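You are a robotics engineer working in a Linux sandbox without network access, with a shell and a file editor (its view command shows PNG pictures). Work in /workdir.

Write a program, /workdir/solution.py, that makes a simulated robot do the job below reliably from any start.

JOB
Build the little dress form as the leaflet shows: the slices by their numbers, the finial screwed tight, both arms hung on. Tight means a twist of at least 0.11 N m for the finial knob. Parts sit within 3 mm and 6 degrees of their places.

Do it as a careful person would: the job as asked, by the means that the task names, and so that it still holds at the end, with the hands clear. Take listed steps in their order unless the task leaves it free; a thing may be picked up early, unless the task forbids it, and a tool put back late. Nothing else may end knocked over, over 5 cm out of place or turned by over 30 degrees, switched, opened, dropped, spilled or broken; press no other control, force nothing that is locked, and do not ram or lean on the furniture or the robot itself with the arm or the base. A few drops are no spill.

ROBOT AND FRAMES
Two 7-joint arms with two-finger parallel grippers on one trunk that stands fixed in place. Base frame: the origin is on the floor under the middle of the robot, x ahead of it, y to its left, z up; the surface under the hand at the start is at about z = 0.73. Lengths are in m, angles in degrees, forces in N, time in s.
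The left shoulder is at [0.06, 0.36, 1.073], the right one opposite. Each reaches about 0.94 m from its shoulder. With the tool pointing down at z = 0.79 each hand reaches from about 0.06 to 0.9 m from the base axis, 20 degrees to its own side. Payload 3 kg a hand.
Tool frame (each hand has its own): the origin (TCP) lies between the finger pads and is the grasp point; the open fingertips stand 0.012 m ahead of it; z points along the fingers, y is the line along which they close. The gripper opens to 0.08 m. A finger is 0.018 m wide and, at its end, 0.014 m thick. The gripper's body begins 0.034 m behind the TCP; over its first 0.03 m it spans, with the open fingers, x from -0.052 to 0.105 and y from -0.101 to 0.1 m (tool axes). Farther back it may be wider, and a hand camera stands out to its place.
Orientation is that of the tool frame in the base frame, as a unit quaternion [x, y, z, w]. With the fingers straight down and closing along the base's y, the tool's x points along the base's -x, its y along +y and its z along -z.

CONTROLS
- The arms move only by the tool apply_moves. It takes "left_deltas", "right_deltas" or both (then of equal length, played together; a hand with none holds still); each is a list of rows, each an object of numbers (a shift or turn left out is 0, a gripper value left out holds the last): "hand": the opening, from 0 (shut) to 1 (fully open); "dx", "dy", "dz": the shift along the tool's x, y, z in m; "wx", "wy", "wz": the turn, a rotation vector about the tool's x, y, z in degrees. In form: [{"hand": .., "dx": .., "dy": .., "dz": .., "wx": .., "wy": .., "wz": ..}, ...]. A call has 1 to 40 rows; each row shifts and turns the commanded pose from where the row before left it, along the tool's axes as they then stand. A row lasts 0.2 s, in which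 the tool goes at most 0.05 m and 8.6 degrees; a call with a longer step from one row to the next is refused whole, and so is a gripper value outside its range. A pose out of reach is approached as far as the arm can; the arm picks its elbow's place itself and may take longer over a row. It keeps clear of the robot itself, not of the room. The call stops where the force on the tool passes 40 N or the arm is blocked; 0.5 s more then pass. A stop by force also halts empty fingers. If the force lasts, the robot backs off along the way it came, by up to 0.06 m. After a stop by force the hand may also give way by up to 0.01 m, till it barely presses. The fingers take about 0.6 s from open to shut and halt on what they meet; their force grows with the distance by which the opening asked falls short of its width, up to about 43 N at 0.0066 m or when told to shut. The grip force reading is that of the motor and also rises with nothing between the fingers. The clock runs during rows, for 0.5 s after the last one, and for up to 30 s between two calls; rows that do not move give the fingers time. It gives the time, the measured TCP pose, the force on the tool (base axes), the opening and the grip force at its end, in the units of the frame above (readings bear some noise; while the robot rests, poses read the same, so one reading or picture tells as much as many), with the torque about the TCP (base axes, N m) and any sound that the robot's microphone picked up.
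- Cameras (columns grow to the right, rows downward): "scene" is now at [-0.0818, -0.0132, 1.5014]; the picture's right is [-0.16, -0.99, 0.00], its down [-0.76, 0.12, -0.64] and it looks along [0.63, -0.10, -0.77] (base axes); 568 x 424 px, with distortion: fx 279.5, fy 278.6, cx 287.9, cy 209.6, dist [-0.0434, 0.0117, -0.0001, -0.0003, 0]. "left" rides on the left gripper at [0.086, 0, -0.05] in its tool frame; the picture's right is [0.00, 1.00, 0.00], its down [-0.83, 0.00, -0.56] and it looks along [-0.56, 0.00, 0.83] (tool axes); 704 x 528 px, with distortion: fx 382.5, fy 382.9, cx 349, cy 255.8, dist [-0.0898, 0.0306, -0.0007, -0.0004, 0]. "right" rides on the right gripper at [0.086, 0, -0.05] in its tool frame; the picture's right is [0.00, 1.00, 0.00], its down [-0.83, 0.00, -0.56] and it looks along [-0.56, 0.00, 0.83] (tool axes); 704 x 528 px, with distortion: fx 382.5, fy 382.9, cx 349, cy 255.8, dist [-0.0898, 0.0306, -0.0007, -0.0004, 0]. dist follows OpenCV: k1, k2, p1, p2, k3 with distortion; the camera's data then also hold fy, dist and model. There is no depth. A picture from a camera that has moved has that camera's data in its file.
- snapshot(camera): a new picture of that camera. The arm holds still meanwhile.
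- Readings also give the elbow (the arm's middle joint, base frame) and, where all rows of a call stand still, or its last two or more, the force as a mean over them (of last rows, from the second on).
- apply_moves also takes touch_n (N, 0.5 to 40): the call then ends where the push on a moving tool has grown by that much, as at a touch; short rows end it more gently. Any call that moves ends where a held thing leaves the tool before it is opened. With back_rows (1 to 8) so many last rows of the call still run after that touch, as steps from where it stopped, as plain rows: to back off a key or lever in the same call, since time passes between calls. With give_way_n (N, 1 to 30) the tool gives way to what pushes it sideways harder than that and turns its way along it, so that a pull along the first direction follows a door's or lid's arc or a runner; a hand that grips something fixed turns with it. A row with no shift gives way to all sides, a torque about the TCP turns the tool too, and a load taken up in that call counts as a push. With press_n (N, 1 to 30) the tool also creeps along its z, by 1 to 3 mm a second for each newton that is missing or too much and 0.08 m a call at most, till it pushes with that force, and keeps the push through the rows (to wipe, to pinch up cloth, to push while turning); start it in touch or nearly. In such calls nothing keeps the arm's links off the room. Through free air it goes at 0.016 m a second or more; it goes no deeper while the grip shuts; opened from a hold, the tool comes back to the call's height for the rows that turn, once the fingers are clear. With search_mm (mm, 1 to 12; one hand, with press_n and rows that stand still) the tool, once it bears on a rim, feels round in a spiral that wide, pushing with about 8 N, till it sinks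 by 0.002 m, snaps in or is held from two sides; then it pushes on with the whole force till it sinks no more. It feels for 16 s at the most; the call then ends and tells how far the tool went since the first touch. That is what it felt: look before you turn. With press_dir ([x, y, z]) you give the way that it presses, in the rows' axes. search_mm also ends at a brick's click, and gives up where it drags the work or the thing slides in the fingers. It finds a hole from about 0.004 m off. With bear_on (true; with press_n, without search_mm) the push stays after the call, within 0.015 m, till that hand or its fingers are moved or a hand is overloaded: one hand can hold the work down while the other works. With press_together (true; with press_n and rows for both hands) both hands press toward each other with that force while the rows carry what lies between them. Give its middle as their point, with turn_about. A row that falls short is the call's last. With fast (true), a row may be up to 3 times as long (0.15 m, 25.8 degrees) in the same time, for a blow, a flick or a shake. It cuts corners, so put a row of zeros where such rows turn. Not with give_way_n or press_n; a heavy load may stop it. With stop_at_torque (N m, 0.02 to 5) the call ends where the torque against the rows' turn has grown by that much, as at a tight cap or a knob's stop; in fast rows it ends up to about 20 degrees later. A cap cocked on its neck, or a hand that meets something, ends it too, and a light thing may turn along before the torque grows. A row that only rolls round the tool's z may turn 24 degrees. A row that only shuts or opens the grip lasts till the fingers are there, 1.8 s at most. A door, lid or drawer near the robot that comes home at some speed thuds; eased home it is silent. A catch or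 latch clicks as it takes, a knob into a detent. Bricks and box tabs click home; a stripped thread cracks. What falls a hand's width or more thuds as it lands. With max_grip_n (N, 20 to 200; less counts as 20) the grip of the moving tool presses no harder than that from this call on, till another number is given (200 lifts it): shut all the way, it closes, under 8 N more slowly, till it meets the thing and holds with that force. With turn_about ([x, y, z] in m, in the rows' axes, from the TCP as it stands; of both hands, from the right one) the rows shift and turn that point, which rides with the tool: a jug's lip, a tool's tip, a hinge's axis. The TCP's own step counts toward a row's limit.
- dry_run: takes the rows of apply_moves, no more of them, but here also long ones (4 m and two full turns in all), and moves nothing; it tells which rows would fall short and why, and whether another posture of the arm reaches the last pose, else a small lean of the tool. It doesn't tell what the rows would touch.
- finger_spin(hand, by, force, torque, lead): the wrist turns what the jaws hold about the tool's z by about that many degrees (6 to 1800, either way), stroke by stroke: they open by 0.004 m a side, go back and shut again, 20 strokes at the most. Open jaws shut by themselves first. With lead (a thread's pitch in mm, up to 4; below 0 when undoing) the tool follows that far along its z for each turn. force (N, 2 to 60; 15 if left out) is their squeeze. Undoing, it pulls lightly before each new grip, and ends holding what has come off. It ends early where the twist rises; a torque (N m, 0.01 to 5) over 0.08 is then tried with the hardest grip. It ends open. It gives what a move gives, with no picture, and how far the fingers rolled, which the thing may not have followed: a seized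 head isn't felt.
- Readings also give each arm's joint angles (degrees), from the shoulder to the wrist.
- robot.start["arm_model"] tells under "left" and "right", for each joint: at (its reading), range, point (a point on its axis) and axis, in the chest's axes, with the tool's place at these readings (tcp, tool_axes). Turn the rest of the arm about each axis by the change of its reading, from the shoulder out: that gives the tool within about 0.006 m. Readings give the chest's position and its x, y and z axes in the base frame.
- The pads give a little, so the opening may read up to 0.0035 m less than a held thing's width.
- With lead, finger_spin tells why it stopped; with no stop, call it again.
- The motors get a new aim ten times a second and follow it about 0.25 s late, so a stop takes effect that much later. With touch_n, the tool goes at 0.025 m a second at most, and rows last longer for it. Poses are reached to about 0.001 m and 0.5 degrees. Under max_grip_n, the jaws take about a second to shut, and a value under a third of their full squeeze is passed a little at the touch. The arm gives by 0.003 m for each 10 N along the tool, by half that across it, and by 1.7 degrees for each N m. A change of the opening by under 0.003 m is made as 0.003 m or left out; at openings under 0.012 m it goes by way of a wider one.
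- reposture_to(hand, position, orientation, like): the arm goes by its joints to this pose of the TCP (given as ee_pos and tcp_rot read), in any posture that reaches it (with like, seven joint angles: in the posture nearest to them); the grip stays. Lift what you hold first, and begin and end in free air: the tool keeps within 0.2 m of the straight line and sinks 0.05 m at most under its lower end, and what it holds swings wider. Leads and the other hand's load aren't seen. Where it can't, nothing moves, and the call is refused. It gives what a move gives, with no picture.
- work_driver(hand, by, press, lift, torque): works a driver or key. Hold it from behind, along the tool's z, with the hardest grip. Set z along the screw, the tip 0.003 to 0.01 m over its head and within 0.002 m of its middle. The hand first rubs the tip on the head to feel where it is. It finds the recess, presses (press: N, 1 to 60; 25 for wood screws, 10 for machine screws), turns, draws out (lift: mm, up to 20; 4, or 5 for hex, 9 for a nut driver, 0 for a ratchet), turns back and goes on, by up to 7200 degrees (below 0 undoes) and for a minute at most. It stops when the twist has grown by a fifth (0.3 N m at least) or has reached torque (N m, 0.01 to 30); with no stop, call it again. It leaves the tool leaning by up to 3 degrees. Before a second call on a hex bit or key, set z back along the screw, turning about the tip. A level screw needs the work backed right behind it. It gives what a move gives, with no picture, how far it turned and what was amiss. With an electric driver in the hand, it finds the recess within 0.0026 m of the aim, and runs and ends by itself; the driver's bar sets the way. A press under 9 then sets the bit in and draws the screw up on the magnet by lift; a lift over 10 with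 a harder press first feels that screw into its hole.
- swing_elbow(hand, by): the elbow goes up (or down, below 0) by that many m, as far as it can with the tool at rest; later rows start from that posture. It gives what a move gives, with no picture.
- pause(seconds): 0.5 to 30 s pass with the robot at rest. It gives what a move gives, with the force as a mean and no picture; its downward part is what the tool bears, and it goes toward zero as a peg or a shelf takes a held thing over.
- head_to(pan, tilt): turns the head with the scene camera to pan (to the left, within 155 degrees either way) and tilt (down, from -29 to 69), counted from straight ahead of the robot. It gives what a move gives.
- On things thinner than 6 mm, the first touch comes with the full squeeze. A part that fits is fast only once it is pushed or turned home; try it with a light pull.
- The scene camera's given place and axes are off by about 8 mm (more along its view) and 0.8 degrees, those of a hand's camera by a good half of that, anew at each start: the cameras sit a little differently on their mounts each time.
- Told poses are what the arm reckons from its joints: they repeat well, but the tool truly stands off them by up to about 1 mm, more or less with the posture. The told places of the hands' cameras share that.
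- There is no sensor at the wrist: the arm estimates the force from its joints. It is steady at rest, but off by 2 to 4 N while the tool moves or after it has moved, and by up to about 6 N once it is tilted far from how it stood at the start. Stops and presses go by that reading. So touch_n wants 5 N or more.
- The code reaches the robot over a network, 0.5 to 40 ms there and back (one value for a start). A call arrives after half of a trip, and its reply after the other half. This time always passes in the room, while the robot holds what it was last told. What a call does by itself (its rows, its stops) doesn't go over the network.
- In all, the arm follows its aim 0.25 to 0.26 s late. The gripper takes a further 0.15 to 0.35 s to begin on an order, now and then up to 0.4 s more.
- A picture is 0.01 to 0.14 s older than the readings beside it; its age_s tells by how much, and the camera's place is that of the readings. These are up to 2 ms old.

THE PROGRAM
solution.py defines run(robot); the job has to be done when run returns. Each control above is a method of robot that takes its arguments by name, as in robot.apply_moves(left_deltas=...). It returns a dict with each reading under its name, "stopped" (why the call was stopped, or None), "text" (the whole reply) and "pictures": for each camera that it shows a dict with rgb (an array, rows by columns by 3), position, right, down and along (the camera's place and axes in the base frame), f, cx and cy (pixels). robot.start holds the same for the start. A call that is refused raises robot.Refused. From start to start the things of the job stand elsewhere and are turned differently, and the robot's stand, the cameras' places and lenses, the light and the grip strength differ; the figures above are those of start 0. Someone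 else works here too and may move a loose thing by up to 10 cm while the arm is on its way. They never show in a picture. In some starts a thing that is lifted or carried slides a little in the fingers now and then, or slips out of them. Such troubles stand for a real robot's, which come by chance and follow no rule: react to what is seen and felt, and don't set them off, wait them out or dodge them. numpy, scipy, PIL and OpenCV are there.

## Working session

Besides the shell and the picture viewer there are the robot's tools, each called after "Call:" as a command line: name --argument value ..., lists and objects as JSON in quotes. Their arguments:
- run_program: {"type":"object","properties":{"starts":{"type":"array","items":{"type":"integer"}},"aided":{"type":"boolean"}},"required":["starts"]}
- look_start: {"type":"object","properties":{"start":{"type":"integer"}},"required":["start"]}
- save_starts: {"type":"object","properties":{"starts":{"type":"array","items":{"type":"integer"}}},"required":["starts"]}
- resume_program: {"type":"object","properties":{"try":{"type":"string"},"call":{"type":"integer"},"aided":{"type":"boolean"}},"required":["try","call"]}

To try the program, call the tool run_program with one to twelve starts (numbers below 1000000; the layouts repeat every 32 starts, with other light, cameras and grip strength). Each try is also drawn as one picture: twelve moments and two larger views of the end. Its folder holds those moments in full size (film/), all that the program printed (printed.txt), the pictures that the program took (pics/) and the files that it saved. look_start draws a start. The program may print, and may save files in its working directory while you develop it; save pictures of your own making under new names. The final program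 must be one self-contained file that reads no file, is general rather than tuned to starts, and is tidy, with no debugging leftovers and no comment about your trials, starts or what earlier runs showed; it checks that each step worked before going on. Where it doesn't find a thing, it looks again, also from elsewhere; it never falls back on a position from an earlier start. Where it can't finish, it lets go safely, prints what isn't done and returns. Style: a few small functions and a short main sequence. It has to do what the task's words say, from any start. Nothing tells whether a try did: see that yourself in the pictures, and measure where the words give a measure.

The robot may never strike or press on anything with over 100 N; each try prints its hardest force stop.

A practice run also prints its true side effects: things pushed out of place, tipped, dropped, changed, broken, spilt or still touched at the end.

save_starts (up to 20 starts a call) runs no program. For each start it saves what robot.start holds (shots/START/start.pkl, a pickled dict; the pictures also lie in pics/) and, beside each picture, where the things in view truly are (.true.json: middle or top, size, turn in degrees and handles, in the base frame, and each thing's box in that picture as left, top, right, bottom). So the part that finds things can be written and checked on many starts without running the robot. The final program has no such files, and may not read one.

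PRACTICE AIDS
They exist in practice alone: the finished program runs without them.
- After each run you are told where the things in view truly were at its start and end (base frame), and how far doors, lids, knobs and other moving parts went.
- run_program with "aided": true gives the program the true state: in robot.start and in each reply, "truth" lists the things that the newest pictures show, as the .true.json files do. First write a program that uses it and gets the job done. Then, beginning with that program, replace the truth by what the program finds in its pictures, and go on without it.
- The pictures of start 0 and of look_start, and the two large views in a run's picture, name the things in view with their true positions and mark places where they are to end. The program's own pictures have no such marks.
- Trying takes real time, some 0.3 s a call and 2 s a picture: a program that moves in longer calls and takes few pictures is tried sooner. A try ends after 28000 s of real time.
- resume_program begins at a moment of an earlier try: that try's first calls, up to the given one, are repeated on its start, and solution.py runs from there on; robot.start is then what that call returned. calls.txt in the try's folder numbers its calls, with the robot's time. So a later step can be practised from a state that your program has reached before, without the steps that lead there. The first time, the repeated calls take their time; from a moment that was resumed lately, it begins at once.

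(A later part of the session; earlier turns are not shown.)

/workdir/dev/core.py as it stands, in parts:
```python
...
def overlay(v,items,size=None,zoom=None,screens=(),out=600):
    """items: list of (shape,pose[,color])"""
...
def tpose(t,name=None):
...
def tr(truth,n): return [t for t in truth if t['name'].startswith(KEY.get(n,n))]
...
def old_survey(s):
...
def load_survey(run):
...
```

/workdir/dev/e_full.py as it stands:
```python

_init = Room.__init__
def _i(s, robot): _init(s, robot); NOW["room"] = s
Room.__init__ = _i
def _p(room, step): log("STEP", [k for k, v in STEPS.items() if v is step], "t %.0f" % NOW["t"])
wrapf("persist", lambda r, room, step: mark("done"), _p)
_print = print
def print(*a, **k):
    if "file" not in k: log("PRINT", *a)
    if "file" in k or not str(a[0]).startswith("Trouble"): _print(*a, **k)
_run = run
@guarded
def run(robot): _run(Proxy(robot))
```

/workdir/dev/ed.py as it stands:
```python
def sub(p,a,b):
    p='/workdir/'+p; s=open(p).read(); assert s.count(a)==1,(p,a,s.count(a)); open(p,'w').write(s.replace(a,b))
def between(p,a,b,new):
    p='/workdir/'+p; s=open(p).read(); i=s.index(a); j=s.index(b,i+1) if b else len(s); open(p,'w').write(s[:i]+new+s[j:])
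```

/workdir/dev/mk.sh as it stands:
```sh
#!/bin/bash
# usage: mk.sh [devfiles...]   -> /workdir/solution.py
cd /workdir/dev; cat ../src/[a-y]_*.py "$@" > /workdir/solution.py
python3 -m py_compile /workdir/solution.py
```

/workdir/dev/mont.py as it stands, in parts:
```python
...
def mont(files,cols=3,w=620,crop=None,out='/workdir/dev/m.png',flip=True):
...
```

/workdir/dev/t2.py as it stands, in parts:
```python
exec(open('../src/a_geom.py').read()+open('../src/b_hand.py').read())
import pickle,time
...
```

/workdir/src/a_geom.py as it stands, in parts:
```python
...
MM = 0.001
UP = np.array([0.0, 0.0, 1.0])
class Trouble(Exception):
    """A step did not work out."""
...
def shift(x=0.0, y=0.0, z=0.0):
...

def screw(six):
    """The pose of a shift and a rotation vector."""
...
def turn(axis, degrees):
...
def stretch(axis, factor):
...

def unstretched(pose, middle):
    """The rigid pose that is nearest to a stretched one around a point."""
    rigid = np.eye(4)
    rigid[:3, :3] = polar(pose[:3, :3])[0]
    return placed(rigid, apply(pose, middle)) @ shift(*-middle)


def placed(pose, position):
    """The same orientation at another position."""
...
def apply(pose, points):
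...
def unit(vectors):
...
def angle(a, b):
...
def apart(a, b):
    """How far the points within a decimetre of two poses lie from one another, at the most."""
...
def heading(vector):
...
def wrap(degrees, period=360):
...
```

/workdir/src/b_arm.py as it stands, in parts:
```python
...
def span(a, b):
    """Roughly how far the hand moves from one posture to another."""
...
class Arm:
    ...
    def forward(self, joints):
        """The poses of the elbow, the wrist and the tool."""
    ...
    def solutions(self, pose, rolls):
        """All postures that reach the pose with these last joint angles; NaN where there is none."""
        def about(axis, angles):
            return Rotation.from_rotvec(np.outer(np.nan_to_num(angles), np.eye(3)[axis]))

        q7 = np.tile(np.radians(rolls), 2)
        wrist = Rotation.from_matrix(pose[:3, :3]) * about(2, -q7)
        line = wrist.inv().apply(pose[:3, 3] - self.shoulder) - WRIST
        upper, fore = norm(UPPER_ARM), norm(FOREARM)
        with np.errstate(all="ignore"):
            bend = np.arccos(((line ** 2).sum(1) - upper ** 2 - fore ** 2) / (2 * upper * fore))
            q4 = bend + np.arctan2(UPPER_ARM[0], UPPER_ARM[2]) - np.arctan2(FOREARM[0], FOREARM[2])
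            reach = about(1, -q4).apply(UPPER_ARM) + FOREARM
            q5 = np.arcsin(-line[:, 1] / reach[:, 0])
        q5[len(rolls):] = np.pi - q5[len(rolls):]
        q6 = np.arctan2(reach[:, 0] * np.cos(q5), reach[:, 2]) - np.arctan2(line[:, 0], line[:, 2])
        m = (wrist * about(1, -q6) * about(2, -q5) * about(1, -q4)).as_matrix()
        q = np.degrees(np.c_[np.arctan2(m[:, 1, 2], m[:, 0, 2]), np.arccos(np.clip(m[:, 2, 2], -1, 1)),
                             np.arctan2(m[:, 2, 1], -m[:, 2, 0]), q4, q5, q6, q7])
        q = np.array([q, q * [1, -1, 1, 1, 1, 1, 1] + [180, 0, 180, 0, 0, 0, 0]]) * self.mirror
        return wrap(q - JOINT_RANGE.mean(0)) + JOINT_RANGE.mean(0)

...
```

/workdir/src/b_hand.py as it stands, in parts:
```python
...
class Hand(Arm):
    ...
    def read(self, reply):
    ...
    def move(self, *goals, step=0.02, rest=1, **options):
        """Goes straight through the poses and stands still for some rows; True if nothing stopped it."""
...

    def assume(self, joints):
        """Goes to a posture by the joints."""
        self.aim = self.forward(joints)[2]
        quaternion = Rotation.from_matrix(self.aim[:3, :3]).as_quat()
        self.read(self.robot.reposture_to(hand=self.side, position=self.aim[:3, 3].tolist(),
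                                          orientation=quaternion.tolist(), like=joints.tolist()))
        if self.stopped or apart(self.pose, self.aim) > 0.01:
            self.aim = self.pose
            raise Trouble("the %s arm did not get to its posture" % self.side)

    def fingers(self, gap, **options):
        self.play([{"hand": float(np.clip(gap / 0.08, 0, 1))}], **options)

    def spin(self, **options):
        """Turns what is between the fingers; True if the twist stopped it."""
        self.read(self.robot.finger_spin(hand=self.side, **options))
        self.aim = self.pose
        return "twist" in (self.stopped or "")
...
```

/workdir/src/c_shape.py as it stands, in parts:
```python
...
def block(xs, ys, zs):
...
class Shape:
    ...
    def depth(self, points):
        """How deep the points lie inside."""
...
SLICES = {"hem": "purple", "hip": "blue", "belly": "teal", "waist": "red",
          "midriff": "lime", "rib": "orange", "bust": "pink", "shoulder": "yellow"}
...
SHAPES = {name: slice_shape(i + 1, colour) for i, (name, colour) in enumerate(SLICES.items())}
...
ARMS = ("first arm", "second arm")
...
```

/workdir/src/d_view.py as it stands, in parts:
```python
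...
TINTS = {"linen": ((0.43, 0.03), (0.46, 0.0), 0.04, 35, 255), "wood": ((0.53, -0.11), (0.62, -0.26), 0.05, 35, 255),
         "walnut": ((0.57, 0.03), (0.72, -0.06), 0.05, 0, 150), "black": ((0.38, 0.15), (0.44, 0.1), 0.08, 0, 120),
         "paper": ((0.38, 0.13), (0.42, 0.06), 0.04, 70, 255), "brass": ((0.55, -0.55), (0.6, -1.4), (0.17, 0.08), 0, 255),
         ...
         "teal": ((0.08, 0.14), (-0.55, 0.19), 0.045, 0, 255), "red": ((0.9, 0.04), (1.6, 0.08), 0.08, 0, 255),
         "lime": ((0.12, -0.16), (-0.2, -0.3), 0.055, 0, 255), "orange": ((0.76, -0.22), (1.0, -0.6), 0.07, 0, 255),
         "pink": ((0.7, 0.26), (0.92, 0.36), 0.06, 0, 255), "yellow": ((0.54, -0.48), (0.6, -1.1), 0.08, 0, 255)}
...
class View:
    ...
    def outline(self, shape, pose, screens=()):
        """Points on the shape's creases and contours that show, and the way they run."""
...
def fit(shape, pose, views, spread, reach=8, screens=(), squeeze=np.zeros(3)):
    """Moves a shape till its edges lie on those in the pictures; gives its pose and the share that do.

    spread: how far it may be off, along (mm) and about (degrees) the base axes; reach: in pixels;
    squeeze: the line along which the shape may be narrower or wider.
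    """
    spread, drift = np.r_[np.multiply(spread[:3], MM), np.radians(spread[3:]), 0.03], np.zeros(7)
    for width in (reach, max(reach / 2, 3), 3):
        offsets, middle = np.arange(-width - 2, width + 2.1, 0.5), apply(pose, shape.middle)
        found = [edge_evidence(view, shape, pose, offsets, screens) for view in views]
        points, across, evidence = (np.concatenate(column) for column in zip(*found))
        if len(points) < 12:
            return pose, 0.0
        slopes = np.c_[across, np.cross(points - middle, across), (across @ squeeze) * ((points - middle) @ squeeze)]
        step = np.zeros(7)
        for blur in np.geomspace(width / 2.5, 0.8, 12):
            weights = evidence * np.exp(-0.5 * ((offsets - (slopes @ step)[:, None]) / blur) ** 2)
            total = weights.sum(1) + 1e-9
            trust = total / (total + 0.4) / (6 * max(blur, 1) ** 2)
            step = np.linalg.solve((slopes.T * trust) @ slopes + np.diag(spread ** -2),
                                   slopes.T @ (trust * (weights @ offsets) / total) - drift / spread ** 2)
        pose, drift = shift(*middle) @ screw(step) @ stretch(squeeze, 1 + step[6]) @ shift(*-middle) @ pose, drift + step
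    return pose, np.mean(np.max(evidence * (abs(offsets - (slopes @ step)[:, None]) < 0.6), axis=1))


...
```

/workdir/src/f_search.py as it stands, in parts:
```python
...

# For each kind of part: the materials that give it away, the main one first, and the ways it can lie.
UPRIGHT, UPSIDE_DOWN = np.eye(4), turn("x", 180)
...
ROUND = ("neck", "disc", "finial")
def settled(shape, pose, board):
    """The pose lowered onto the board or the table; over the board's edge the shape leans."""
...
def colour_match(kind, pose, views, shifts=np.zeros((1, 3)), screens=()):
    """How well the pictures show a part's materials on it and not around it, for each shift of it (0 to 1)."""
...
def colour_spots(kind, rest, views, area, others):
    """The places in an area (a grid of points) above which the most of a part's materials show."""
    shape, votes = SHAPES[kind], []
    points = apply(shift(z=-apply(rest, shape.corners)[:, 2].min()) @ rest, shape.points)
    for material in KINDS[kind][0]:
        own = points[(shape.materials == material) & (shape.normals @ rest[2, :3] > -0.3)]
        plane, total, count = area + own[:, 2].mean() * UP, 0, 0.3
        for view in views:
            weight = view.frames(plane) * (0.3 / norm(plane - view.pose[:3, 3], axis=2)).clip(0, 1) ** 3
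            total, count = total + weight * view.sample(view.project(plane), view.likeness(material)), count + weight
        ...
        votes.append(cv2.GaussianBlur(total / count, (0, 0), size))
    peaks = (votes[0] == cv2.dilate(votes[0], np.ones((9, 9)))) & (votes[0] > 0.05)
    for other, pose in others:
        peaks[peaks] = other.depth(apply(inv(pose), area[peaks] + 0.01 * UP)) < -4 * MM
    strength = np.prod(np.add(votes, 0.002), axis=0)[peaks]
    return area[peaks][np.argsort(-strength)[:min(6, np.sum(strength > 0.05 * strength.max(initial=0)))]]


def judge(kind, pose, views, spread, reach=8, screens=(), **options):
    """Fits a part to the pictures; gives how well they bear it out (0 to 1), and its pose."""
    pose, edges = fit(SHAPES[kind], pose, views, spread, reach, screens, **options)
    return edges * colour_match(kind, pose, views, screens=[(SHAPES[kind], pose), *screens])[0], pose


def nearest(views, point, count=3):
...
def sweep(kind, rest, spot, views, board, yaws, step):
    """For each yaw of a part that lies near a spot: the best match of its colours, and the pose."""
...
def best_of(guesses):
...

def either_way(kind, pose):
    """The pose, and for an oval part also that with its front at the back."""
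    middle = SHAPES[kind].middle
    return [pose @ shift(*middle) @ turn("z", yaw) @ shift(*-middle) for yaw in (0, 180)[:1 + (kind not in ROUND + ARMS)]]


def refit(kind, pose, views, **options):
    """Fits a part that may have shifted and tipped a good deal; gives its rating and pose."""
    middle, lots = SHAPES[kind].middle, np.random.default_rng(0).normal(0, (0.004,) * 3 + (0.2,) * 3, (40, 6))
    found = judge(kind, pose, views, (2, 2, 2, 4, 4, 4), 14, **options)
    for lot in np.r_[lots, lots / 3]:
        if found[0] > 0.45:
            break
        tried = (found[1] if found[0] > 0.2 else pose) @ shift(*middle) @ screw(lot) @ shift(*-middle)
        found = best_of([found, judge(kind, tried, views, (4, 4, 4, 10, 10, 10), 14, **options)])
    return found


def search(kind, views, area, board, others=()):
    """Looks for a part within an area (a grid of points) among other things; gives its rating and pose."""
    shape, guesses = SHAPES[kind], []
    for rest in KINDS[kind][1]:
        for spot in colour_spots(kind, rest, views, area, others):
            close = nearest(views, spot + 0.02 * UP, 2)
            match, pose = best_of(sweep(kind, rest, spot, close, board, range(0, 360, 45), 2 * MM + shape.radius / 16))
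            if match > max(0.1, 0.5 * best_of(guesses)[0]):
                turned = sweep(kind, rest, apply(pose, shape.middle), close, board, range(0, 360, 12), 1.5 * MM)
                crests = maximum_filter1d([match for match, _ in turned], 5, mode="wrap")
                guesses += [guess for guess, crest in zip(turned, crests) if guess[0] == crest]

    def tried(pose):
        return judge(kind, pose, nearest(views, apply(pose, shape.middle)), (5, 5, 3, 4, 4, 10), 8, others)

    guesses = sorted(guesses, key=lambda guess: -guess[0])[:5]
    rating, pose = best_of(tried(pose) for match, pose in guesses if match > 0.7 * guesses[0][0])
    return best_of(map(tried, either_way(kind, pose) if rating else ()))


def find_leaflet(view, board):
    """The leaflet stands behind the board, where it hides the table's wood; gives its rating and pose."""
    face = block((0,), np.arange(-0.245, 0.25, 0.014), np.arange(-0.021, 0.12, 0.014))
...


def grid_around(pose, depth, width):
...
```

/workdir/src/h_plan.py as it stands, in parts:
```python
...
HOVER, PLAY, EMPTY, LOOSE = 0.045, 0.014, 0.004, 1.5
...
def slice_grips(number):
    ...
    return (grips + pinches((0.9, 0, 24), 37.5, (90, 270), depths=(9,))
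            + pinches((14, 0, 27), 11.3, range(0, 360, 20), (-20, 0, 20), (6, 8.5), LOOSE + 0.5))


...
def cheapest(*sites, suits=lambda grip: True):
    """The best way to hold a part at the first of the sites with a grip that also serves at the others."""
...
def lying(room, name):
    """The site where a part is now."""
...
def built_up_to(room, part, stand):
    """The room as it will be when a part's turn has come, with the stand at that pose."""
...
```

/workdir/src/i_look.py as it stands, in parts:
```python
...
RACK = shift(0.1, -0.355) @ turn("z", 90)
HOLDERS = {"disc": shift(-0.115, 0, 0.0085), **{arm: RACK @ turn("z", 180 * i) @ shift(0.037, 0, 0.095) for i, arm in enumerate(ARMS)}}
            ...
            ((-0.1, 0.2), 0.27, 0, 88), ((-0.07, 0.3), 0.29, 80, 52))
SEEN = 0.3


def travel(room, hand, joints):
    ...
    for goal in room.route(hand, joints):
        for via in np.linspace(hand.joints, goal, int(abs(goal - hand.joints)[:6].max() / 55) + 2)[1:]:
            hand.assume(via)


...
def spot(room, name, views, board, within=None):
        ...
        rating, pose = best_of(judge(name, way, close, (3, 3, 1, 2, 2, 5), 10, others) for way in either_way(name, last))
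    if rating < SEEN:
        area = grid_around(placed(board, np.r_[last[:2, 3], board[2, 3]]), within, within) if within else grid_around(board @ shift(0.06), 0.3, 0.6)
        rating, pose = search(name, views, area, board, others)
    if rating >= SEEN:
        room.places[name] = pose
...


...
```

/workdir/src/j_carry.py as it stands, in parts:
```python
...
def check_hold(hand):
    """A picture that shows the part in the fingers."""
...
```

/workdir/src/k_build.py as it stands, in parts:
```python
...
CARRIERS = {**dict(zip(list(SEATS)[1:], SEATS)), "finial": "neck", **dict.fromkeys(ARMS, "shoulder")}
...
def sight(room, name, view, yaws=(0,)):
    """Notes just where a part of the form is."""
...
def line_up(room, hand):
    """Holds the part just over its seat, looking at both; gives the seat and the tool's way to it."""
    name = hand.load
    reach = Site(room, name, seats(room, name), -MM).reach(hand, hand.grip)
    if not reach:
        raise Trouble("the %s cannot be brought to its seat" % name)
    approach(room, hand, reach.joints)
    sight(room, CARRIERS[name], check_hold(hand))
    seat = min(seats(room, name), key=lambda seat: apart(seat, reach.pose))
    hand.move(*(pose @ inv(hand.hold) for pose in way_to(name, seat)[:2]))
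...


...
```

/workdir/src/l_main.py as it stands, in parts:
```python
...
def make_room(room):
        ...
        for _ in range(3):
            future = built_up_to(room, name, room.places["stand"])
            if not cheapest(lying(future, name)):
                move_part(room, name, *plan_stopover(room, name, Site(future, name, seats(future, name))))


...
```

```bash
cd /workdir/dev; cat > p1.py <<'EOF'
from ed import *
between('src/b_hand.py','    def assume(','    def fingers(','''    def assume(self, joints):
        """Goes to a posture by the joints, in shorter stages where a long one is refused."""
        goal = self.forward(joints)[2]
        try:
            self.read(self.robot.reposture_to(hand=self.side, position=goal[:3, 3].tolist(), like=joints.tolist(),
                                              orientation=Rotation.from_matrix(goal[:3, :3]).as_quat().tolist()))
        except self.robot.Refused:
            if span(self.joints, joints) < 0.04:
                raise
            self.assume((self.joints + joints) / 2)
            self.assume(joints)
        arrived = not self.stopped and apart(self.pose, goal) < 0.01
        self.aim = goal if arrived else self.pose
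        if not arrived:
            raise Trouble("the %s arm did not get to its posture" % self.side)

''')
sub('src/i_look.py','int(abs(goal - hand.joints)[:6].max() / 55) + 2','int(np.max(abs(goal - hand.joints) / STRIDES)) + 2')
sub('src/i_look.py','SEEN = 0.3\n','STRIDES = (55,) * 6 + (150,)\nSEEN = 0.3\n')
sub('src/j_carry.py','''    name = hand.load
    if hand.gap < EMPTY:
        hand.load = None
''','''    name = hand.load
    hand.fingers(0)
    if hand.gap < EMPTY:
        room.places[name], hand.load = settled(SHAPES[name], hand.pose @ hand.hold, room.board), None
''')
sub('src/k_build.py','''    sight(room, CARRIERS[name], check_hold(hand))
''','''    view, carrier = check_hold(hand), CARRIERS[name]
    if name in SLICES and len(view.outline(SHAPES[carrier], room.places[carrier])[0]) < 120:
        hand.move(shift(z=0.02) @ hand.aim @ shift(-0.035))
        view = check_hold(hand)
    sight(room, carrier, view)
''')
sub('src/d_view.py','"black": ((0.38, 0.15), (0.44, 0.1), 0.08, 0, 120)','"black": ((0.38, 0.15), (0.48, 0.0), 0.08, 0, 120)')
sub('src/d_view.py','"lime": ((0.12, -0.16)','"lime": ((0.1, -0.15)')
sub('src/h_plan.py','range(0, 360, 20), (-20, 0, 20), (6, 8.5), LOOSE + 0.5))','range(0, 360, 20), range(-40, 41, 20), (6, 9), LOOSE + 0.5))')
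sub('src/l_main.py','''            future = built_up_to(room, name, room.places["stand"])
            if not cheapest(lying(future, name)):
''','''            stand = room.places["stand"]
            nearer = shift(*0.012 * (unit((room.places[name] - stand)[:3, 3]) + UP)) @ stand
            if not cheapest(lying(built_up_to(room, name, nearer), name)):
                future = built_up_to(room, name, stand)
''')
EOF
python3 p1.py; cat t28.py; cat t15.py; ls; grep -l "search(" t*.py
```

```text
from core import *
for n in sorted(int(f[:-4]) for f in os.listdir(glob.glob(f'/workdir/runs/{sys.argv[1]}*/v')[0])):
    d=loadv(sys.argv[1],n); o=[]
    for k in sys.argv[2:]:
        for t in tr(d['truth'],k): o.append('%s %s y%s t%s'%(k[:4],(np.array(t['centre'])*1e3).round(1),t['yaw'],t['tilt']))
    print(n,' | '.join(o))
from core import *
from truth import things
def room_of(s,rng):
    T=things(s); R=mkroom(); b=tr(T,'board')[0]
    B=shift(*b['centre'][:2],BOARD_Z)@turn('z',wrap(b['yaw'],90)); R.board=B; R.floor=BOARD_Z
    lf=tr(T,'leaflet'); R.places['leaflet']=shift(*lf[0]['centre'][:2],TABLE_Z)@turn('z',wrap(lf[0]['yaw'],90)) if lf else B@shift(.31,0,-.009)
    R.places['rack']=B@shift(.1,-.355)@turn('z',90)
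    for i,a in enumerate(ARMS): R.places[a]=R.places['rack']@turn('z',180*i)@shift(.037,0,.095)
    for n in ['stand']+list(SLICES)+['neck','disc','finial']:
        t=tr(T,n)
        if not t: continue
        t=t[0]; rest=turn('y',t['tilt']) if t['tilt']>60 else np.eye(4)
        R.places[n]=settled(SHAPES[n],shift(*t['centre'])@turn('z',rng.uniform(0,360) if t['tilt']>60 else t['yaw'])@rest@shift(*-SHAPES[n].middle),B)
    R.places['disc']=B@shift(-.115,0,.0085)
    return R
def desc(r): 
    z=(r.pose@r.grip.pose); return '%s w%.0f t%.0f'%(r.hand.side[0],r.grip.width*1e3,np.degrees(np.arcsin(z[2,0])))
def carry(R,r,g,n):
    h=r.hand; R.route(h,r.joints); h.joints=r.joints; h.load=n; h.hold=inv(r.grip.pose); h.gap=r.grip.width
    try: R.route(h,g.joints); h.load=None; h.gap=.08; R.places[n]=g.pose; h.joints=g.joints; R.route(h,h.rest)
    finally: h.joints=h.rest; h.load=None; h.gap=.08
if __name__=='__main__':
  for s in [int(a) for a in sys.argv[1:]] or range(32):
    R=room_of(s,np.random.default_rng(s)); o=[]; t0=time.time(); S=R.places['stand']
    if not serves(R,S):
        try: r=plan_stand(R); g=r[1].pose; o.append('STAND %s %s'%(diff(g,S)[[0,1,5]].round(),desc(r[0]))); carry(R,*r,'stand'); S=g
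        except Trouble as e: o.append(str(e))
    for n in list(SEATS)[1:]:
        if n not in R.places: o.append(n+' unseen'); continue
        F=built_up_to(R,n,S)
        try:
            if not cheapest(lying(F,n)):
                r=plan_stopover(R,n,Site(F,n,seats(F,n))); o.append('PRE %s %s'%(n,desc(r[0]))); carry(R,*r,n)
        except Trouble as e: o.append('PRE %s FAIL %s'%(n,e))
    for n in list(SEATS)[1:]:
        if n in R.places:
          try:
            d=''; G=Site(R,n,seats(R,n)); r=cheapest(lying(R,n),G,suits=exact)
            if not r:
                r=plan_stopover(R,n,G); d=desc(r[0])+' => '; carry(R,*r,n); r=cheapest(lying(R,n),G,suits=exact)
            carry(R,*r,n); d+=desc(r[0])
            if '=>' in d: o.append('%s %s'%(n[:4],d))
          except Trouble as e: o.append('%s FAIL %s'%(n,e))
        R.places[n]=S@SEATS[n]
        if n=='finial' and not cheapest(lying(R,n),suits=lambda g:g.cost==0): o.append('NO SPIN')
        if n in('finial',ARMS[1]) and not cheapest(lying(R,'neck')): o.append('NO NECK')
    print(s,'%.0fs'%(time.time()-t0),' | '.join(o),flush=True)
cal.pkl
calib0.py
cam0.py
col.pkl
core.py
e1.py
e2.py
e3.py
e4.py
e5.py
e6.py
e_full.py
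e_mech.py
e_survey.py
e_t.py
ed.py
g2.py
g3.py
g4.py
geo.pkl
geo.py
lg.sh
lib0.py
m.png
m2.png
mk.sh
mont.py
o1.txt
o2.txt
p1.py
refine.py
sm.sh
st.pkl
st309.pkl
st389.pkl
t1.py
t10.py
t11.py
t12.py
t13.py
t14.py
t15.py
t16.py
t17.py
t18.py
t19.py
t2.py
t20.py
t21.py
t22.py
t23.py
t24.py
t25.py
t26.py
t27.py
t28.py
t29.py
t3.py
t30.py
t4.py
t5.py
t6.py
t7.py
t8.py
t9.py
truth.py
x_common.py
z_dev.py
t10.py
t13.py
```

```bash
cd /workdir/dev; cat t13.py; cat > t31.py <<'EOF'
from core import *
V,B,T=load_survey('027_start8')
t=tr(T,'shoulder')[0]; print(t['centre'],t['yaw'],t['tilt'], apply(inv(B),t['centre']))
P=tpose(t,'shoulder')
mont([overlay(v,[(SHAPES['shoulder'],P)],size=260,out=400) for v in nearest(V,np.array(t['centre']),6)],3,(400,400))
EOF
python3 t31.py
```

```text
from core import *
I=[]
for s in STARTS[:9]:
    n='finial'; sv,V,B,truth=survey(s); t=tr(truth,n)[0]; sh=SHAPES[n]
    q,P=search(n,V,grid_around(shift(*t['centre'][:2],BOARD_Z),.05,.05),B)
    for v in nearest(V,P[:3,3],2):
        I.append(overlay(v,[(sh,P)],out=300)); w=View.__new__(View); w.__dict__=dict(v.__dict__); w.rgb=np.dstack([v.likeness('brass'),v.likeness('linen')*.5,v.likeness('wood')])*255; I.append(overlay(w,[(sh,P)],out=300))
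mont(I,6,300)
[0.479, -0.337, 0.754] -158.0 0 [-0.15 -0.33  0.02]Traceback (most recent call last):
  File "/workdir/dev/t31.py", line 5, in <module>
    mont([overlay(v,[(SHAPES['shoulder'],P)],size=260,out=400) for v in nearest(V,np.array(t['centre']),6)],3,(400,400))
    ~~~~^^^^^^^^^^^^^^^^^^^^^^^^^^^^^^^^^^^^^^^^^^^^^^^^^^^^^^^^^^^^^^^^^^^^^^^^^^^^^^^^^^^^^^^^^^^^^^^^^^^^^^^^^^^^^^^^
  File "/workdir/dev/mont.py", line 8, in mont
    im=cv2.resize(im,(w,int(w*im.shape[0]/im.shape[1])),interpolation=cv2.INTER_CUBIC if w>im.shape[1] else cv2.INTER_AREA)
                            ~~~~~~~~~~~~~^~~~~~~~~~~~
TypeError: unsupported operand type(s) for /: 'tuple' and 'int'
```

View /workdir/dev/m.png

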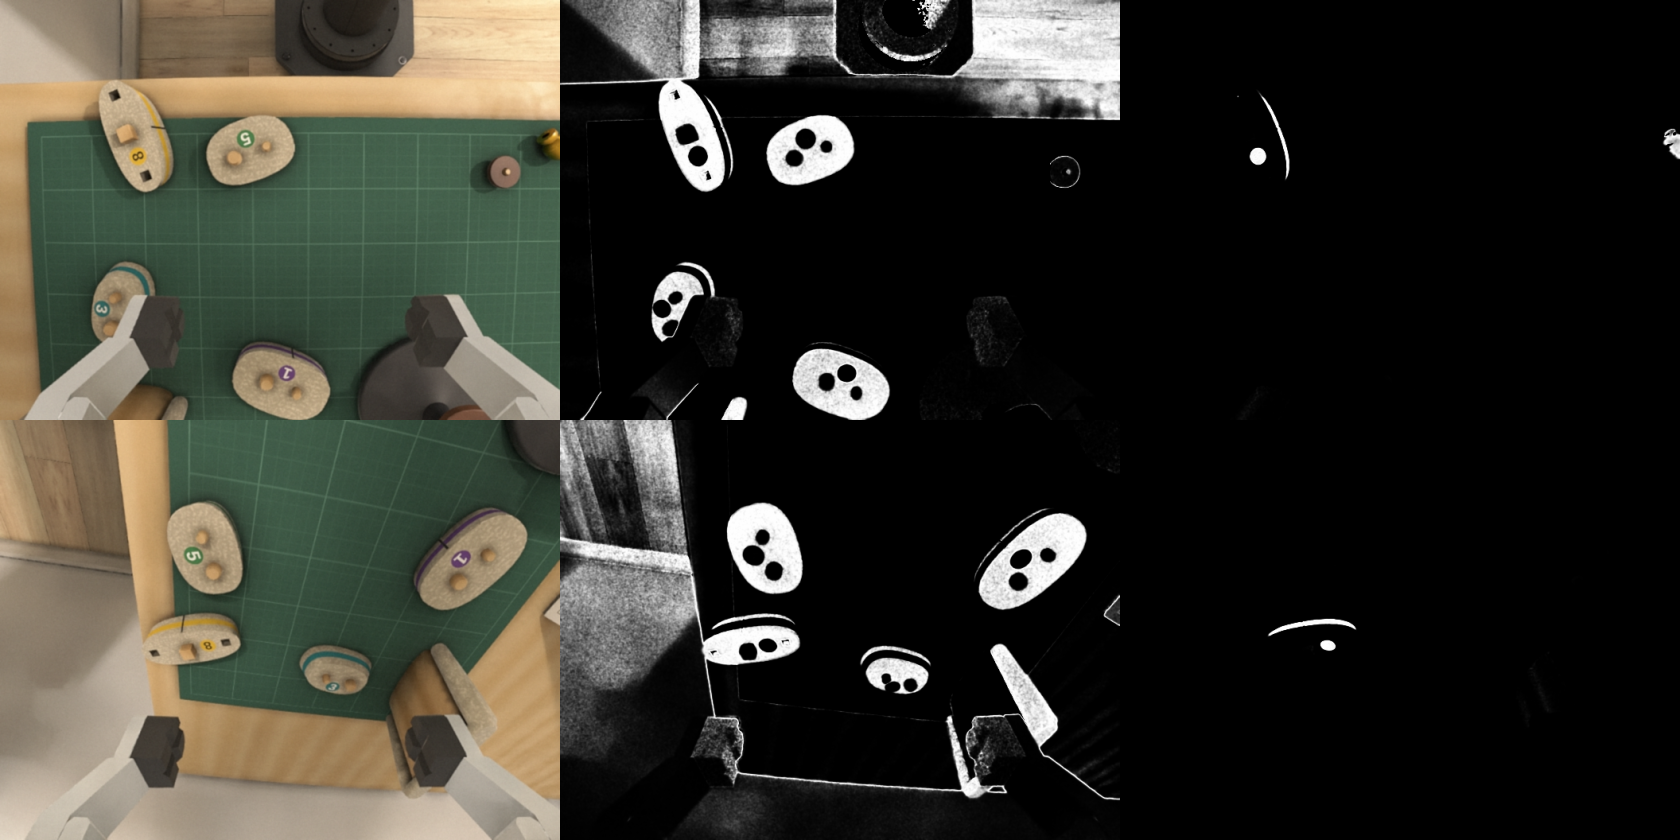

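```bash
cd /workdir/dev; cat > p2.py <<'EOF'
from ed import *
sub('src/a_geom.py','def unstretched(','''def about(point, motion):
    """A motion, made about a point in place of the origin."""
    return shift(*point) @ motion @ shift(*-point)


def unstretched(''')
sub('src/b_arm.py','def about(axis, angles):','def spun(axis, angles):')
s=open('/workdir/src/b_arm.py').read().replace('about(1,','spun(1,').replace('about(2,','spun(2,'); open('/workdir/src/b_arm.py','w').write(s)
sub('src/d_view.py','shift(*middle) @ screw(step) @ stretch(squeeze, 1 + step[6]) @ shift(*-middle) @ pose','about(middle, screw(step) @ stretch(squeeze, 1 + step[6])) @ pose')
between('src/f_search.py','# For each kind of part','ROUND =','''# For each kind of part: the materials that give it away, the main one first, and the ways it can lie, the usual one first.
UPRIGHT, ON_SIDE = np.eye(4), [turn("x", 90), turn("x", -90)]
KINDS = {name: (("linen", colour), [UPRIGHT, turn("x", 180), *ON_SIDE]) for name, colour in SLICES.items()}
KINDS.update(stand=(("walnut",), [UPRIGHT]), disc=(("walnut",), [UPRIGHT]),
             neck=(("linen", "brass"), [UPRIGHT, turn("y", 97)]), finial=(("brass",), [turn("y", 78), UPRIGHT]))
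KINDS.update({arm: (("linen",), ON_SIDE) for arm in ARMS})
SEEN, CERTAIN = 0.3, 0.5
''')
sub('src/i_look.py','SEEN = 0.3\n','')
between('src/f_search.py','    peaks = (votes[0]','def judge(','''    strength = np.prod(np.add(votes, 0.002), axis=0)
    peaks = (strength == cv2.dilate(strength, np.ones((9, 9)))) & (votes[0] > 0.05)
    for other, pose in others:
        peaks[peaks] = other.depth(apply(inv(pose), area[peaks] + 0.01 * UP)) < -4 * MM
    strength = strength[peaks]
    return area[peaks][np.argsort(-strength)[:min(6, np.sum(strength > 0.05 * strength.max(initial=0)))]]


''')
between('src/f_search.py','def either_way(','def find_leaflet(','''def either_way(kind, pose):
    """The pose, and for an oval part also that with its front at the back."""
    return [pose @ about(SHAPES[kind].middle, turn("z", yaw)) for yaw in (0, 180)[:1 + (kind not in ROUND + ARMS)]]


def climb(kind, pose, views, screens):
    """Tips and shifts a part, in ever smaller steps, till its colours match best."""
    shape, shifts = SHAPES[kind], block(*[(0, -1, 1)] * 3)
    for degrees, axis in itertools.product((20, 14, 10, 7, 5), "xyz"):
        steps = shifts * np.radians(degrees) * shape.radius / 4
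        poses = [pose @ about(shape.middle, turn(axis, sign * degrees)) for sign in (0, -1, 1)]
        match = np.array([colour_match(kind, tipped, views, steps, screens) for tipped in poses])
        best, step = np.unravel_index(match.argmax(), match.shape)
        pose = shift(*steps[step]) @ poses[best]
    return pose


def refit(kind, pose, views, screens=(), **options):
    """Fits a part that may have shifted and tipped a good deal; gives its rating and pose."""
    def tried(guess):
        return judge(kind, guess, views, (4, 4, 4, 10, 10, 10), 14, screens, **options)

    found = judge(kind, pose, views, (2, 2, 2, 4, 4, 4), 14, screens, **options)
    if found[0] < CERTAIN:
        found = best_of([found, tried(climb(kind, pose, views, screens))])
    lots = np.random.default_rng(0).normal(0, (0.004,) * 3 + (0.2,) * 3, (20, 6))
    for lot in np.r_[lots, lots / 3]:
        if found[0] < CERTAIN:
            found = best_of([found, tried((found[1] if found[0] > 0.2 else pose) @ about(SHAPES[kind].middle, screw(lot)))])
    return found


def guesses_at(kind, rest, views, area, board, others):
    """The poses in which a part that lies in one way matches the pictures' colours best."""
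    shape, guesses = SHAPES[kind], []
    for spot in colour_spots(kind, rest, views, area, others):
        close = nearest(views, spot + 0.02 * UP, 2)
        match, pose = best_of(sweep(kind, rest, spot, close, board, range(0, 360, 45), 2 * MM + shape.radius / 16))
        if match > max(0.1, 0.5 * best_of(guesses)[0]):
            turned = sweep(kind, rest, apply(pose, shape.middle), close, board, range(0, 360, 12), 1.5 * MM)
            crests = maximum_filter1d([match for match, _ in turned], 5, mode="wrap")
            guesses += [guess for guess, crest in zip(turned, crests) if guess[0] == crest]
    guesses = sorted(guesses, key=lambda guess: -guess[0])[:3]
    return [pose for match, pose in guesses if match > 0.7 * guesses[0][0]]


def search(kind, views, area, board, others=()):
    """Looks for a part within an area (a grid of points) among other things; gives its rating and pose."""
    def close(pose):
        return nearest(views, apply(pose, SHAPES[kind].middle))

    def tried(pose):
        return judge(kind, pose, close(pose), (5, 5, 3, 4, 4, 10), 8, others)

    found = []
    for rest in KINDS[kind][1]:
        if best_of(found)[0] < CERTAIN:
            guesses = guesses_at(kind, rest, views, area, board, others)
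            found += map(tried, guesses)
        if best_of(found)[0] < CERTAIN:
            found += [tried(climb(kind, pose, close(pose), others)) for pose in guesses]
    rating, pose = best_of(found)
    return best_of(refit(kind, way, close(way), others) for way in (either_way(kind, pose) if rating > 0.1 else ()))


''')
EOF
python3 p2.py; cat > t31.py <<'EOF'
from core import *
def tdiff(T,name,pose):
    if pose is None: return 'none'
    m=apply(pose,SHAPES[name].middle); c=tr(T,name.split()[-1] if name in ARMS else name)
    if not c: return 'no truth'
    t=min(c,key=lambda t:norm(m-t['centre'])); return '%.1f/%.0f/%.0f'%(norm(m-t['centre'])*1e3,wrap(heading(pose[:3,0])-t['yaw']) if name not in ROUND else 0,angle(pose[:3,2],UP)-t['tilt'])
if __name__=='__main__':
  for r in sys.argv[1:]:
    if r.isdigit(): sv,V,B,T=old_survey(int(r))
    else: V,B,T=load_survey(r)
    o=[]; others=[(SHAPES['rack'],B@RACK)]+[(SHAPES[k],B@h) for k,h in HOLDERS.items()]; t0=time.time()
    for n in ['stand',*SLICES,'neck','finial']:
        q,P=search(n,V,grid_around(B@shift(.06),.3,.6),B,others); o.append('%s %.2f %s'%(n[:3],q,tdiff(T,n,P)))
        if q>SEEN: others.append((SHAPES[n],P))
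    print(r,'%.0fs'%(time.time()-t0),' | '.join(o),flush=True)
EOF
(python3 t31.py 027_start8 027_start1 027_start4 027_start16 5 9 11 > o1.txt &  python3 t31.py 15 20 25 26 28 8 > o2.txt; wait); cat o1.txt o2.txt
```

```text
027_start8 99s sta 0.64 2.0/-0/0 | hem 0.76 1.2/-0/0 | hip 0.67 1.0/0/1 | bel 0.64 1.0/-0/0 | wai 0.70 0.3/-0/0 | mid 0.62 0.8/-1/0 | rib 0.69 0.7/0/0 | bus 0.78 0.4/-0/1 | sho 0.66 0.8/-1/1 | nec 0.41 1.8/0/-0 | fin 0.83 0.8/0/-4
027_start1 76s sta 0.61 1.2/-0/0 | hem 0.75 1.0/-0/0 | hip 0.74 0.4/-0/1 | bel 0.67 0.6/0/0 | wai 0.74 0.6/1/0 | mid 0.69 0.5/-1/0 | rib 0.68 0.5/-0/0 | bus 0.76 0.8/0/1 | sho 0.65 0.6/0/1 | nec 0.70 0.6/0/0 | fin 0.74 1.2/0/-3
027_start4 60s sta 0.61 0.7/-0/0 | hem 0.76 1.6/-0/1 | hip 0.70 0.8/1/0 | bel 0.62 1.3/-0/0 | wai 0.61 1.8/-0/1 | mid 0.64 1.2/0/1 | rib 0.65 1.3/1/0 | bus 0.81 0.9/0/0 | sho 0.70 0.8/-0/0 | nec 0.66 1.1/0/1 | fin 0.81 0.3/0/-1
027_start16 49s sta 0.65 1.7/-0/0 | hem 0.72 0.6/1/0 | hip 0.70 1.0/-0/0 | bel 0.68 0.5/-0/1 | wai 0.70 0.8/-0/0 | mid 0.70 0.5/-0/0 | rib 0.52 0.3/0/0 | bus 0.77 0.5/0/0 | sho 0.71 0.6/-0/0 | nec 0.52 0.7/0/1 | fin 0.69 2.0/0/-11
5 41s sta 0.63 2.1/-1/0 | hem 0.79 0.7/-0/0 | hip 0.64 0.3/-0/1 | bel 0.65 0.6/0/0 | wai 0.74 0.5/0/0 | mid 0.70 0.2/1/0 | rib 0.59 0.6/-1/0 | bus 0.78 0.2/1/1 | sho 0.70 0.8/-0/0 | nec 0.72 0.6/0/0 | fin 0.79 0.8/0/-2
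9 57s sta 0.56 1.6/-0/0 | hem 0.79 0.5/-0/0 | hip 0.66 1.8/-0/0 | bel 0.66 0.2/0/0 | wai 0.74 1.9/1/0 | mid 0.65 0.6/-0/0 | rib 0.52 2.1/1/1 | bus 0.76 2.0/-0/1 | sho 0.65 0.5/0/0 | nec 0.76 2.0/0/1 | fin 0.71 1.7/0/-3
11 78s sta 0.56 1.2/-0/0 | hem 0.79 1.3/-0/0 | hip 0.48 0.4/1/0 | bel 0.62 0.8/0/0 | wai 0.60 1.1/-0/0 | mid 0.67 0.6/-0/1 | rib 0.60 1.1/-1/0 | bus 0.72 0.7/1/0 | sho 0.65 0.8/1/0 | nec 0.60 0.8/0/0 | fin 0.72 1.5/0/-4
15 71s sta 0.65 0.9/-0/0 | hem 0.72 1.5/0/0 | hip 0.71 0.3/-0/1 | bel 0.68 1.4/0/0 | wai 0.66 0.6/-0/0 | mid 0.69 1.3/0/1 | rib 0.63 0.8/-1/-0 | bus 0.83 0.4/0/1 | sho 0.71 1.0/-0/0 | nec 0.58 0.8/0/1 | fin 0.67 0.8/0/-2
20 84s sta 0.59 2.3/-0/0 | hem 0.77 1.0/0/0 | hip 0.64 1.4/-0/1 | bel 0.65 0.9/-0/0 | wai 0.61 1.9/-0/1 | mid 0.69 0.7/-0/0 | rib 0.51 2.2/0/-1 | bus 0.73 1.3/1/1 | sho 0.68 0.5/-0/1 | nec 0.76 0.7/0/0 | fin 0.59 4.7/0/-32
25 70s sta 0.66 1.3/0/0 | hem 0.72 1.0/-0/0 | hip 0.61 1.0/-0/0 | bel 0.69 0.4/0/1 | wai 0.63 0.6/-1/0 | mid 0.69 0.8/0/0 | rib 0.53 1.0/0/0 | bus 0.78 0.7/-0/1 | sho 0.67 0.4/-0/0 | nec 0.71 0.2/0/0 | fin 0.55 0.9/0/-8
26 60s sta 0.61 1.2/1/1 | hem 0.69 1.4/-0/0 | hip 0.55 0.7/-0/0 | bel 0.64 1.7/-0/0 | wai 0.67 0.3/-0/0 | mid 0.68 0.6/0/0 | rib 0.70 0.2/-0/0 | bus 0.76 0.3/0/0 | sho 0.66 0.9/-1/0 | nec 0.65 0.4/0/1 | fin 0.65 2.4/0/-3
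28 60s sta 0.59 1.6/-0/0 | hem 0.73 1.4/-0/1 | hip 0.73 0.7/-1/1 | bel 0.67 1.2/-0/0 | wai 0.70 0.5/-1/0 | mid 0.66 1.1/-0/0 | rib 0.69 0.9/0/1 | bus 0.78 0.3/0/1 | sho 0.65 1.1/-0/1 | nec 0.64 0.5/0/0 | fin 0.74 1.1/0/-3
8 66s sta 0.59 1.5/-0/0 | hem 0.77 1.1/-0/0 | hip 0.63 1.1/0/1 | bel 0.63 1.0/-0/0 | wai 0.69 0.7/-0/0 | mid 0.63 0.9/-1/1 | rib 0.69 0.9/0/0 | bus 0.79 0.4/0/1 | sho 0.67 1.0/-1/0 | nec 0.41 2.0/0/-0 | fin 0.80 1.0/0/-5
```

```bash
cd /workdir/dev; cat > p3.py <<'EOF'
from ed import *
sub('src/f_search.py','''    return best_of(refit(kind, way, close(way), others) for way in (either_way(kind, pose) if rating > 0.1 else ()))
''','''    rating, pose = best_of(map(tried, either_way(kind, pose) if rating else ()))
    return refit(kind, pose, close(pose), others) if 0.1 < rating < CERTAIN else (rating, pose)
''')
between('src/i_look.py','    if rating < SEEN:\n        area','    if rating >= SEEN:','''    if rating < CERTAIN or name == "finial":
        area = grid_around(placed(board, np.r_[last[:2, 3], board[2, 3]]), within, within) if within else grid_around(board @ shift(0.08), 0.28, 0.6)
        rating, pose = best_of([(rating, pose), search(name, views, area, board, others)])
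''')
EOF
python3 p3.py; python3 t31.py 20; ./mk.sh z_dev.py e_full.py
```

```text
20 24s sta 0.60 2.3/0/0 | hem 0.77 1.0/0/0 | hip 0.64 1.4/-0/1 | bel 0.65 0.9/-0/0 | wai 0.61 1.9/-0/1 | mid 0.69 0.7/-0/0 | rib 0.51 2.2/0/-1 | bus 0.73 1.3/1/1 | sho 0.68 0.5/-0/1 | nec 0.74 0.7/0/0 | fin 0.59 4.8/0/-32
```

Call:
run_program --starts '[1,4,8,16]' --aided true

```text
start 1: the program ran to its end; ended at 1188 s after 614 calls; force stops 0; side effects: none; picture: runs/030_start1/film.png
truly, at the start (base frame, m): dress form stand middle [0.496, -0.126, 0.78], turned 25.0 degrees; hem slice middle [0.563, -0.288, 0.753], turned -84.0 degrees; hip slice middle [0.301, 0.198, 0.753], turned -145.0 degrees; belly slice middle [0.453, -0.436, 0.753], turned 136.0 degrees; waist slice middle [0.551, 0.124, 0.753], turned -10.0 degrees; midriff slice middle [0.349, -0.327, 0.753], turned 154.0 degrees; rib slice middle [0.566, 0.239, 0.753], turned -66.0 degrees; bust slice middle [0.483, 0.026, 0.753], turned 0.0 degrees; shoulder slice middle [0.285, -0.497, 0.754], turned 85.0 degrees; form neck middle [0.347, 0.295, 0.759], turned -70.0 degrees; neck disc middle [0.311, -0.119, 0.749], turned -89.0 degrees; form arm middle [0.534, -0.519, 0.797], turned -89.0 degrees; form arm middle [0.531, -0.42, 0.797], turned 91.0 degrees; finial knob middle [0.267, -0.148, 0.75], turned -32.0 degrees; green work board middle [0.426, -0.116, 0.782], turned -89.0 degrees; dress form leaflet middle [0.75, -0.11, 0.863], turned -91.0 degrees
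truly, at the end (base frame, m): dress form stand middle [0.496, -0.126, 0.78], turned 25.0 degrees; hem slice middle [0.495, -0.124, 0.828], turned 25.0 degrees; hip slice middle [0.495, -0.125, 0.848], turned 24.0 degrees; belly slice middle [0.495, -0.125, 0.868], turned 22.0 degrees; waist slice middle [0.495, -0.127, 0.888], turned 22.0 degrees; midriff slice middle [0.496, -0.129, 0.907], turned 21.0 degrees; rib slice middle [0.497, -0.13, 0.927], turned 22.0 degrees; bust slice middle [0.497, -0.13, 0.947], turned 23.0 degrees; shoulder slice middle [0.495, -0.126, 0.968], turned 22.0 degrees; form neck middle [0.495, -0.126, 0.993], turned -68.0 degrees; neck disc middle [0.495, -0.126, 1.002], turned -83.0 degrees; form arm middle [0.449, -0.146, 0.936], turned -154.0 degrees; form arm middle [0.541, -0.107, 0.936], turned 22.0 degrees; finial knob middle [0.495, -0.126, 1.019], turned 123.0 degrees
The dress form is built.

start 4: the program ran to its end; ended at 957 s after 519 calls; force stops 0; side effects: none; picture: runs/030_start4/film.png
truly, at the start (base frame, m): dress form stand middle [0.739, -0.095, 0.78], turned -89.0 degrees; hem slice middle [0.742, -0.254, 0.753], turned 110.0 degrees; hip slice middle [0.618, 0.299, 0.753], turned -99.0 degrees; belly slice middle [0.718, -0.441, 0.753], turned 45.0 degrees; waist slice middle [0.849, 0.062, 0.753], turned 123.0 degrees; midriff slice middle [0.601, -0.284, 0.753], turned 173.0 degrees; rib slice middle [0.722, 0.243, 0.753], turned -52.0 degrees; bust slice middle [0.688, 0.09, 0.753], turned 91.0 degrees; shoulder slice middle [0.582, -0.419, 0.754], turned 23.0 degrees; form neck middle [0.776, 0.144, 0.759], turned -52.0 degrees; neck disc middle [0.6, -0.061, 0.749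], turned -89.0 degrees; form arm middle [0.825, -0.461, 0.797], turned -89.0 degrees; form arm middle [0.822, -0.361, 0.797], turned 91.0 degrees; finial knob middle [0.595, 0.16, 0.75], turned 88.0 degrees; green work board middle [0.715, -0.058, 0.782], turned -89.0 degrees
truly, at the end (base frame, m): dress form stand middle [0.739, -0.095, 0.78], turned -89.0 degrees; hem slice middle [0.741, -0.095, 0.828], turned -89.0 degrees; hip slice middle [0.741, -0.095, 0.848], turned -91.0 degrees; belly slice middle [0.74, -0.095, 0.868], turned -91.0 degrees; waist slice middle [0.738, -0.095, 0.888], turned -91.0 degrees; midriff slice middle [0.736, -0.095, 0.908], turned -89.0 degrees; rib slice middle [0.735, -0.096, 0.927], turned -88.0 degrees; bust slice middle [0.735, -0.096, 0.947], turned -87.0 degrees; shoulder slice middle [0.738, -0.096, 0.968], turned -86.0 degrees; form neck middle [0.739, -0.096, 0.993], turned -88.0 degrees; neck disc middle [0.739, -0.097, 1.002], turned -105.0 degrees; form arm middle [0.735, -0.047, 0.936], turned 94.0 degrees; form arm middle [0.743, -0.146, 0.936], turned -86.0 degrees; finial knob middle [0.739, -0.096, 1.019], turned 115.0 degrees; green work board middle [0.715, -0.058, 0.782], turned -89.0 degrees
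EXC ValueError('not enough values to unpack (expected 3, got 0)') call 519

start 8: the program ran to its end; ended at 800 s after 547 calls; force stops 0; side effects: df neck is still touched; picture: runs/030_start8/film.png
truly, at the start (base frame, m): dress form stand middle [0.726, -0.072, 0.78], turned -180.0 degrees; hem slice middle [0.699, -0.21, 0.753], turned -112.0 degrees; hip slice middle [0.486, 0.257, 0.753], turned -14.0 degrees; belly slice middle [0.632, -0.355, 0.753], turned -10.0 degrees; waist slice middle [0.741, 0.173, 0.753], turned -85.0 degrees; midriff slice middle [0.492, -0.236, 0.753], turned -70.0 degrees; rib slice middle [0.642, 0.348, 0.753], turned 103.0 degrees; bust slice middle [0.592, 0.146, 0.753], turned -86.0 degrees; shoulder slice middle [0.479, -0.337, 0.754], turned -158.0 degrees; form neck middle [0.547, 0.472, 0.743], turned 178.0 degrees; neck disc middle [0.51, -0.01, 0.749], turned -90.0 degrees; form arm middle [0.725, -0.415, 0.797], turned -90.0 degrees; form arm middle [0.725, -0.315, 0.797], turned 90.0 degrees; finial knob middle [0.486, 0.041, 0.75], turned -129.0 degrees; green work board middle [0.625, -0.01, 0.782], turned -90.0 degrees
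truly, at the end (base frame, m): dress form stand middle [0.645, -0.061, 0.78], turned -180.0 degrees; hem slice middle [0.645, -0.062, 0.828], turned -179.0 degrees; hip slice middle [0.645, -0.063, 0.848], turned -179.0 degrees; belly slice middle [0.645, -0.062, 0.868], turned -179.0 degrees; waist slice middle [0.645, -0.061, 0.888], turned -179.0 degrees; midriff slice middle [0.645, -0.059, 0.907], turned -179.0 degrees; rib slice middle [0.645, -0.058, 0.927], turned -179.0 degrees; bust slice middle [0.645, -0.058, 0.947], turned -180.0 degrees; shoulder slice middle [0.645, -0.061, 0.968], turned -180.0 degrees; form neck middle [0.645, -0.062, 1.038], turned 92.0 degrees; neck disc middle [0.51, -0.01, 0.749], turned -90.0 degrees; form arm middle [0.725, -0.414, 0.797], turned -90.0 degrees; form arm middle [0.725, -0.315, 0.797], turned 90.0 degrees; finial knob middle [0.488, 0.04, 0.75], turned -40.0 degrees; green work board middle [0.625, -0.01, 0.782], turned -90.0 degrees; dress form leaflet middle [0.922, -0.046, 0.863], turned -91.0 degrees
Not done: mounting the neck, mounting the disc, mounting the finial, tightening the finial, straightening the slices, mounting the first arm, mounting the second arm, straightening the form

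start 16: the program ran to its end; ended at 402 s after 284 calls; force stops 0; side effects: none; picture: runs/030_start16/film.png
truly, at the start (base frame, m): dress form stand middle [0.536, -0.091, 0.78], turned 149.0 degrees; hem slice middle [0.615, -0.286, 0.753], turned 14.0 degrees; hip slice middle [0.415, 0.214, 0.753], turned -12.0 degrees; belly slice middle [0.538, -0.434, 0.753], turned 83.0 degrees; waist slice middle [0.591, 0.066, 0.753], turned -173.0 degrees; midriff slice middle [0.385, -0.359, 0.753], turned 1.0 degrees; rib slice middle [0.576, 0.298, 0.753], turned -103.0 degrees; bust slice middle [0.484, 0.113, 0.753], turned 157.0 degrees; shoulder slice middle [0.431, -0.461, 0.754], turned -127.0 degrees; form neck middle [0.67, -0.108, 0.759], turned 54.0 degrees; neck disc middle [0.402, -0.114, 0.749], turned -90.0 degrees; form arm middle [0.617, -0.519, 0.797], turned -90.0 degrees; form arm middle [0.616, -0.419, 0.797], turned 90.0 degrees; finial knob middle [0.787, -0.375, 0.741], turned 172.0 degrees; green work board middle [0.517, -0.114, 0.782], turned -90.0 degrees; dress form leaflet middle [0.848, -0.027, 0.863], turned -85.0 degrees
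truly, at the end (base frame, m): dress form stand middle [0.536, -0.091, 0.78], turned 149.0 degrees; hem slice middle [0.535, -0.092, 0.828], turned 148.0 degrees; hip slice middle [0.535, -0.092, 0.848], turned 147.0 degrees; belly slice middle [0.535, -0.091, 0.868], turned 147.0 degrees; waist slice middle [0.537, -0.09, 0.888], turned 148.0 degrees; midriff slice middle [0.538, -0.088, 0.907], turned 148.0 degrees; rib slice middle [0.538, -0.087, 0.927], turned 148.0 degrees; bust slice middle [0.541, -0.084, 0.953], turned 145.0 degrees; shoulder slice middle [0.431, -0.461, 0.754], turned -127.0 degrees; form neck middle [0.427, -0.254, 0.759], turned 40.0 degrees; neck disc middle [0.402, -0.114, 0.749], turned -90.0 degrees; form arm middle [0.617, -0.519, 0.797], turned -90.0 degrees; form arm middle [0.616, -0.42, 0.797], turned 90.0 degrees; finial knob middle [0.787, -0.375, 0.741], turned 172.0 degrees; green work board middle [0.517, -0.114, 0.782], turned -90.0 degrees; dress form leaflet middle [0.848, -0.027, 0.863], turned -85.0 degrees
EXC ValueError('not enough values to unpack (expected 3, got 0)') call 284
```

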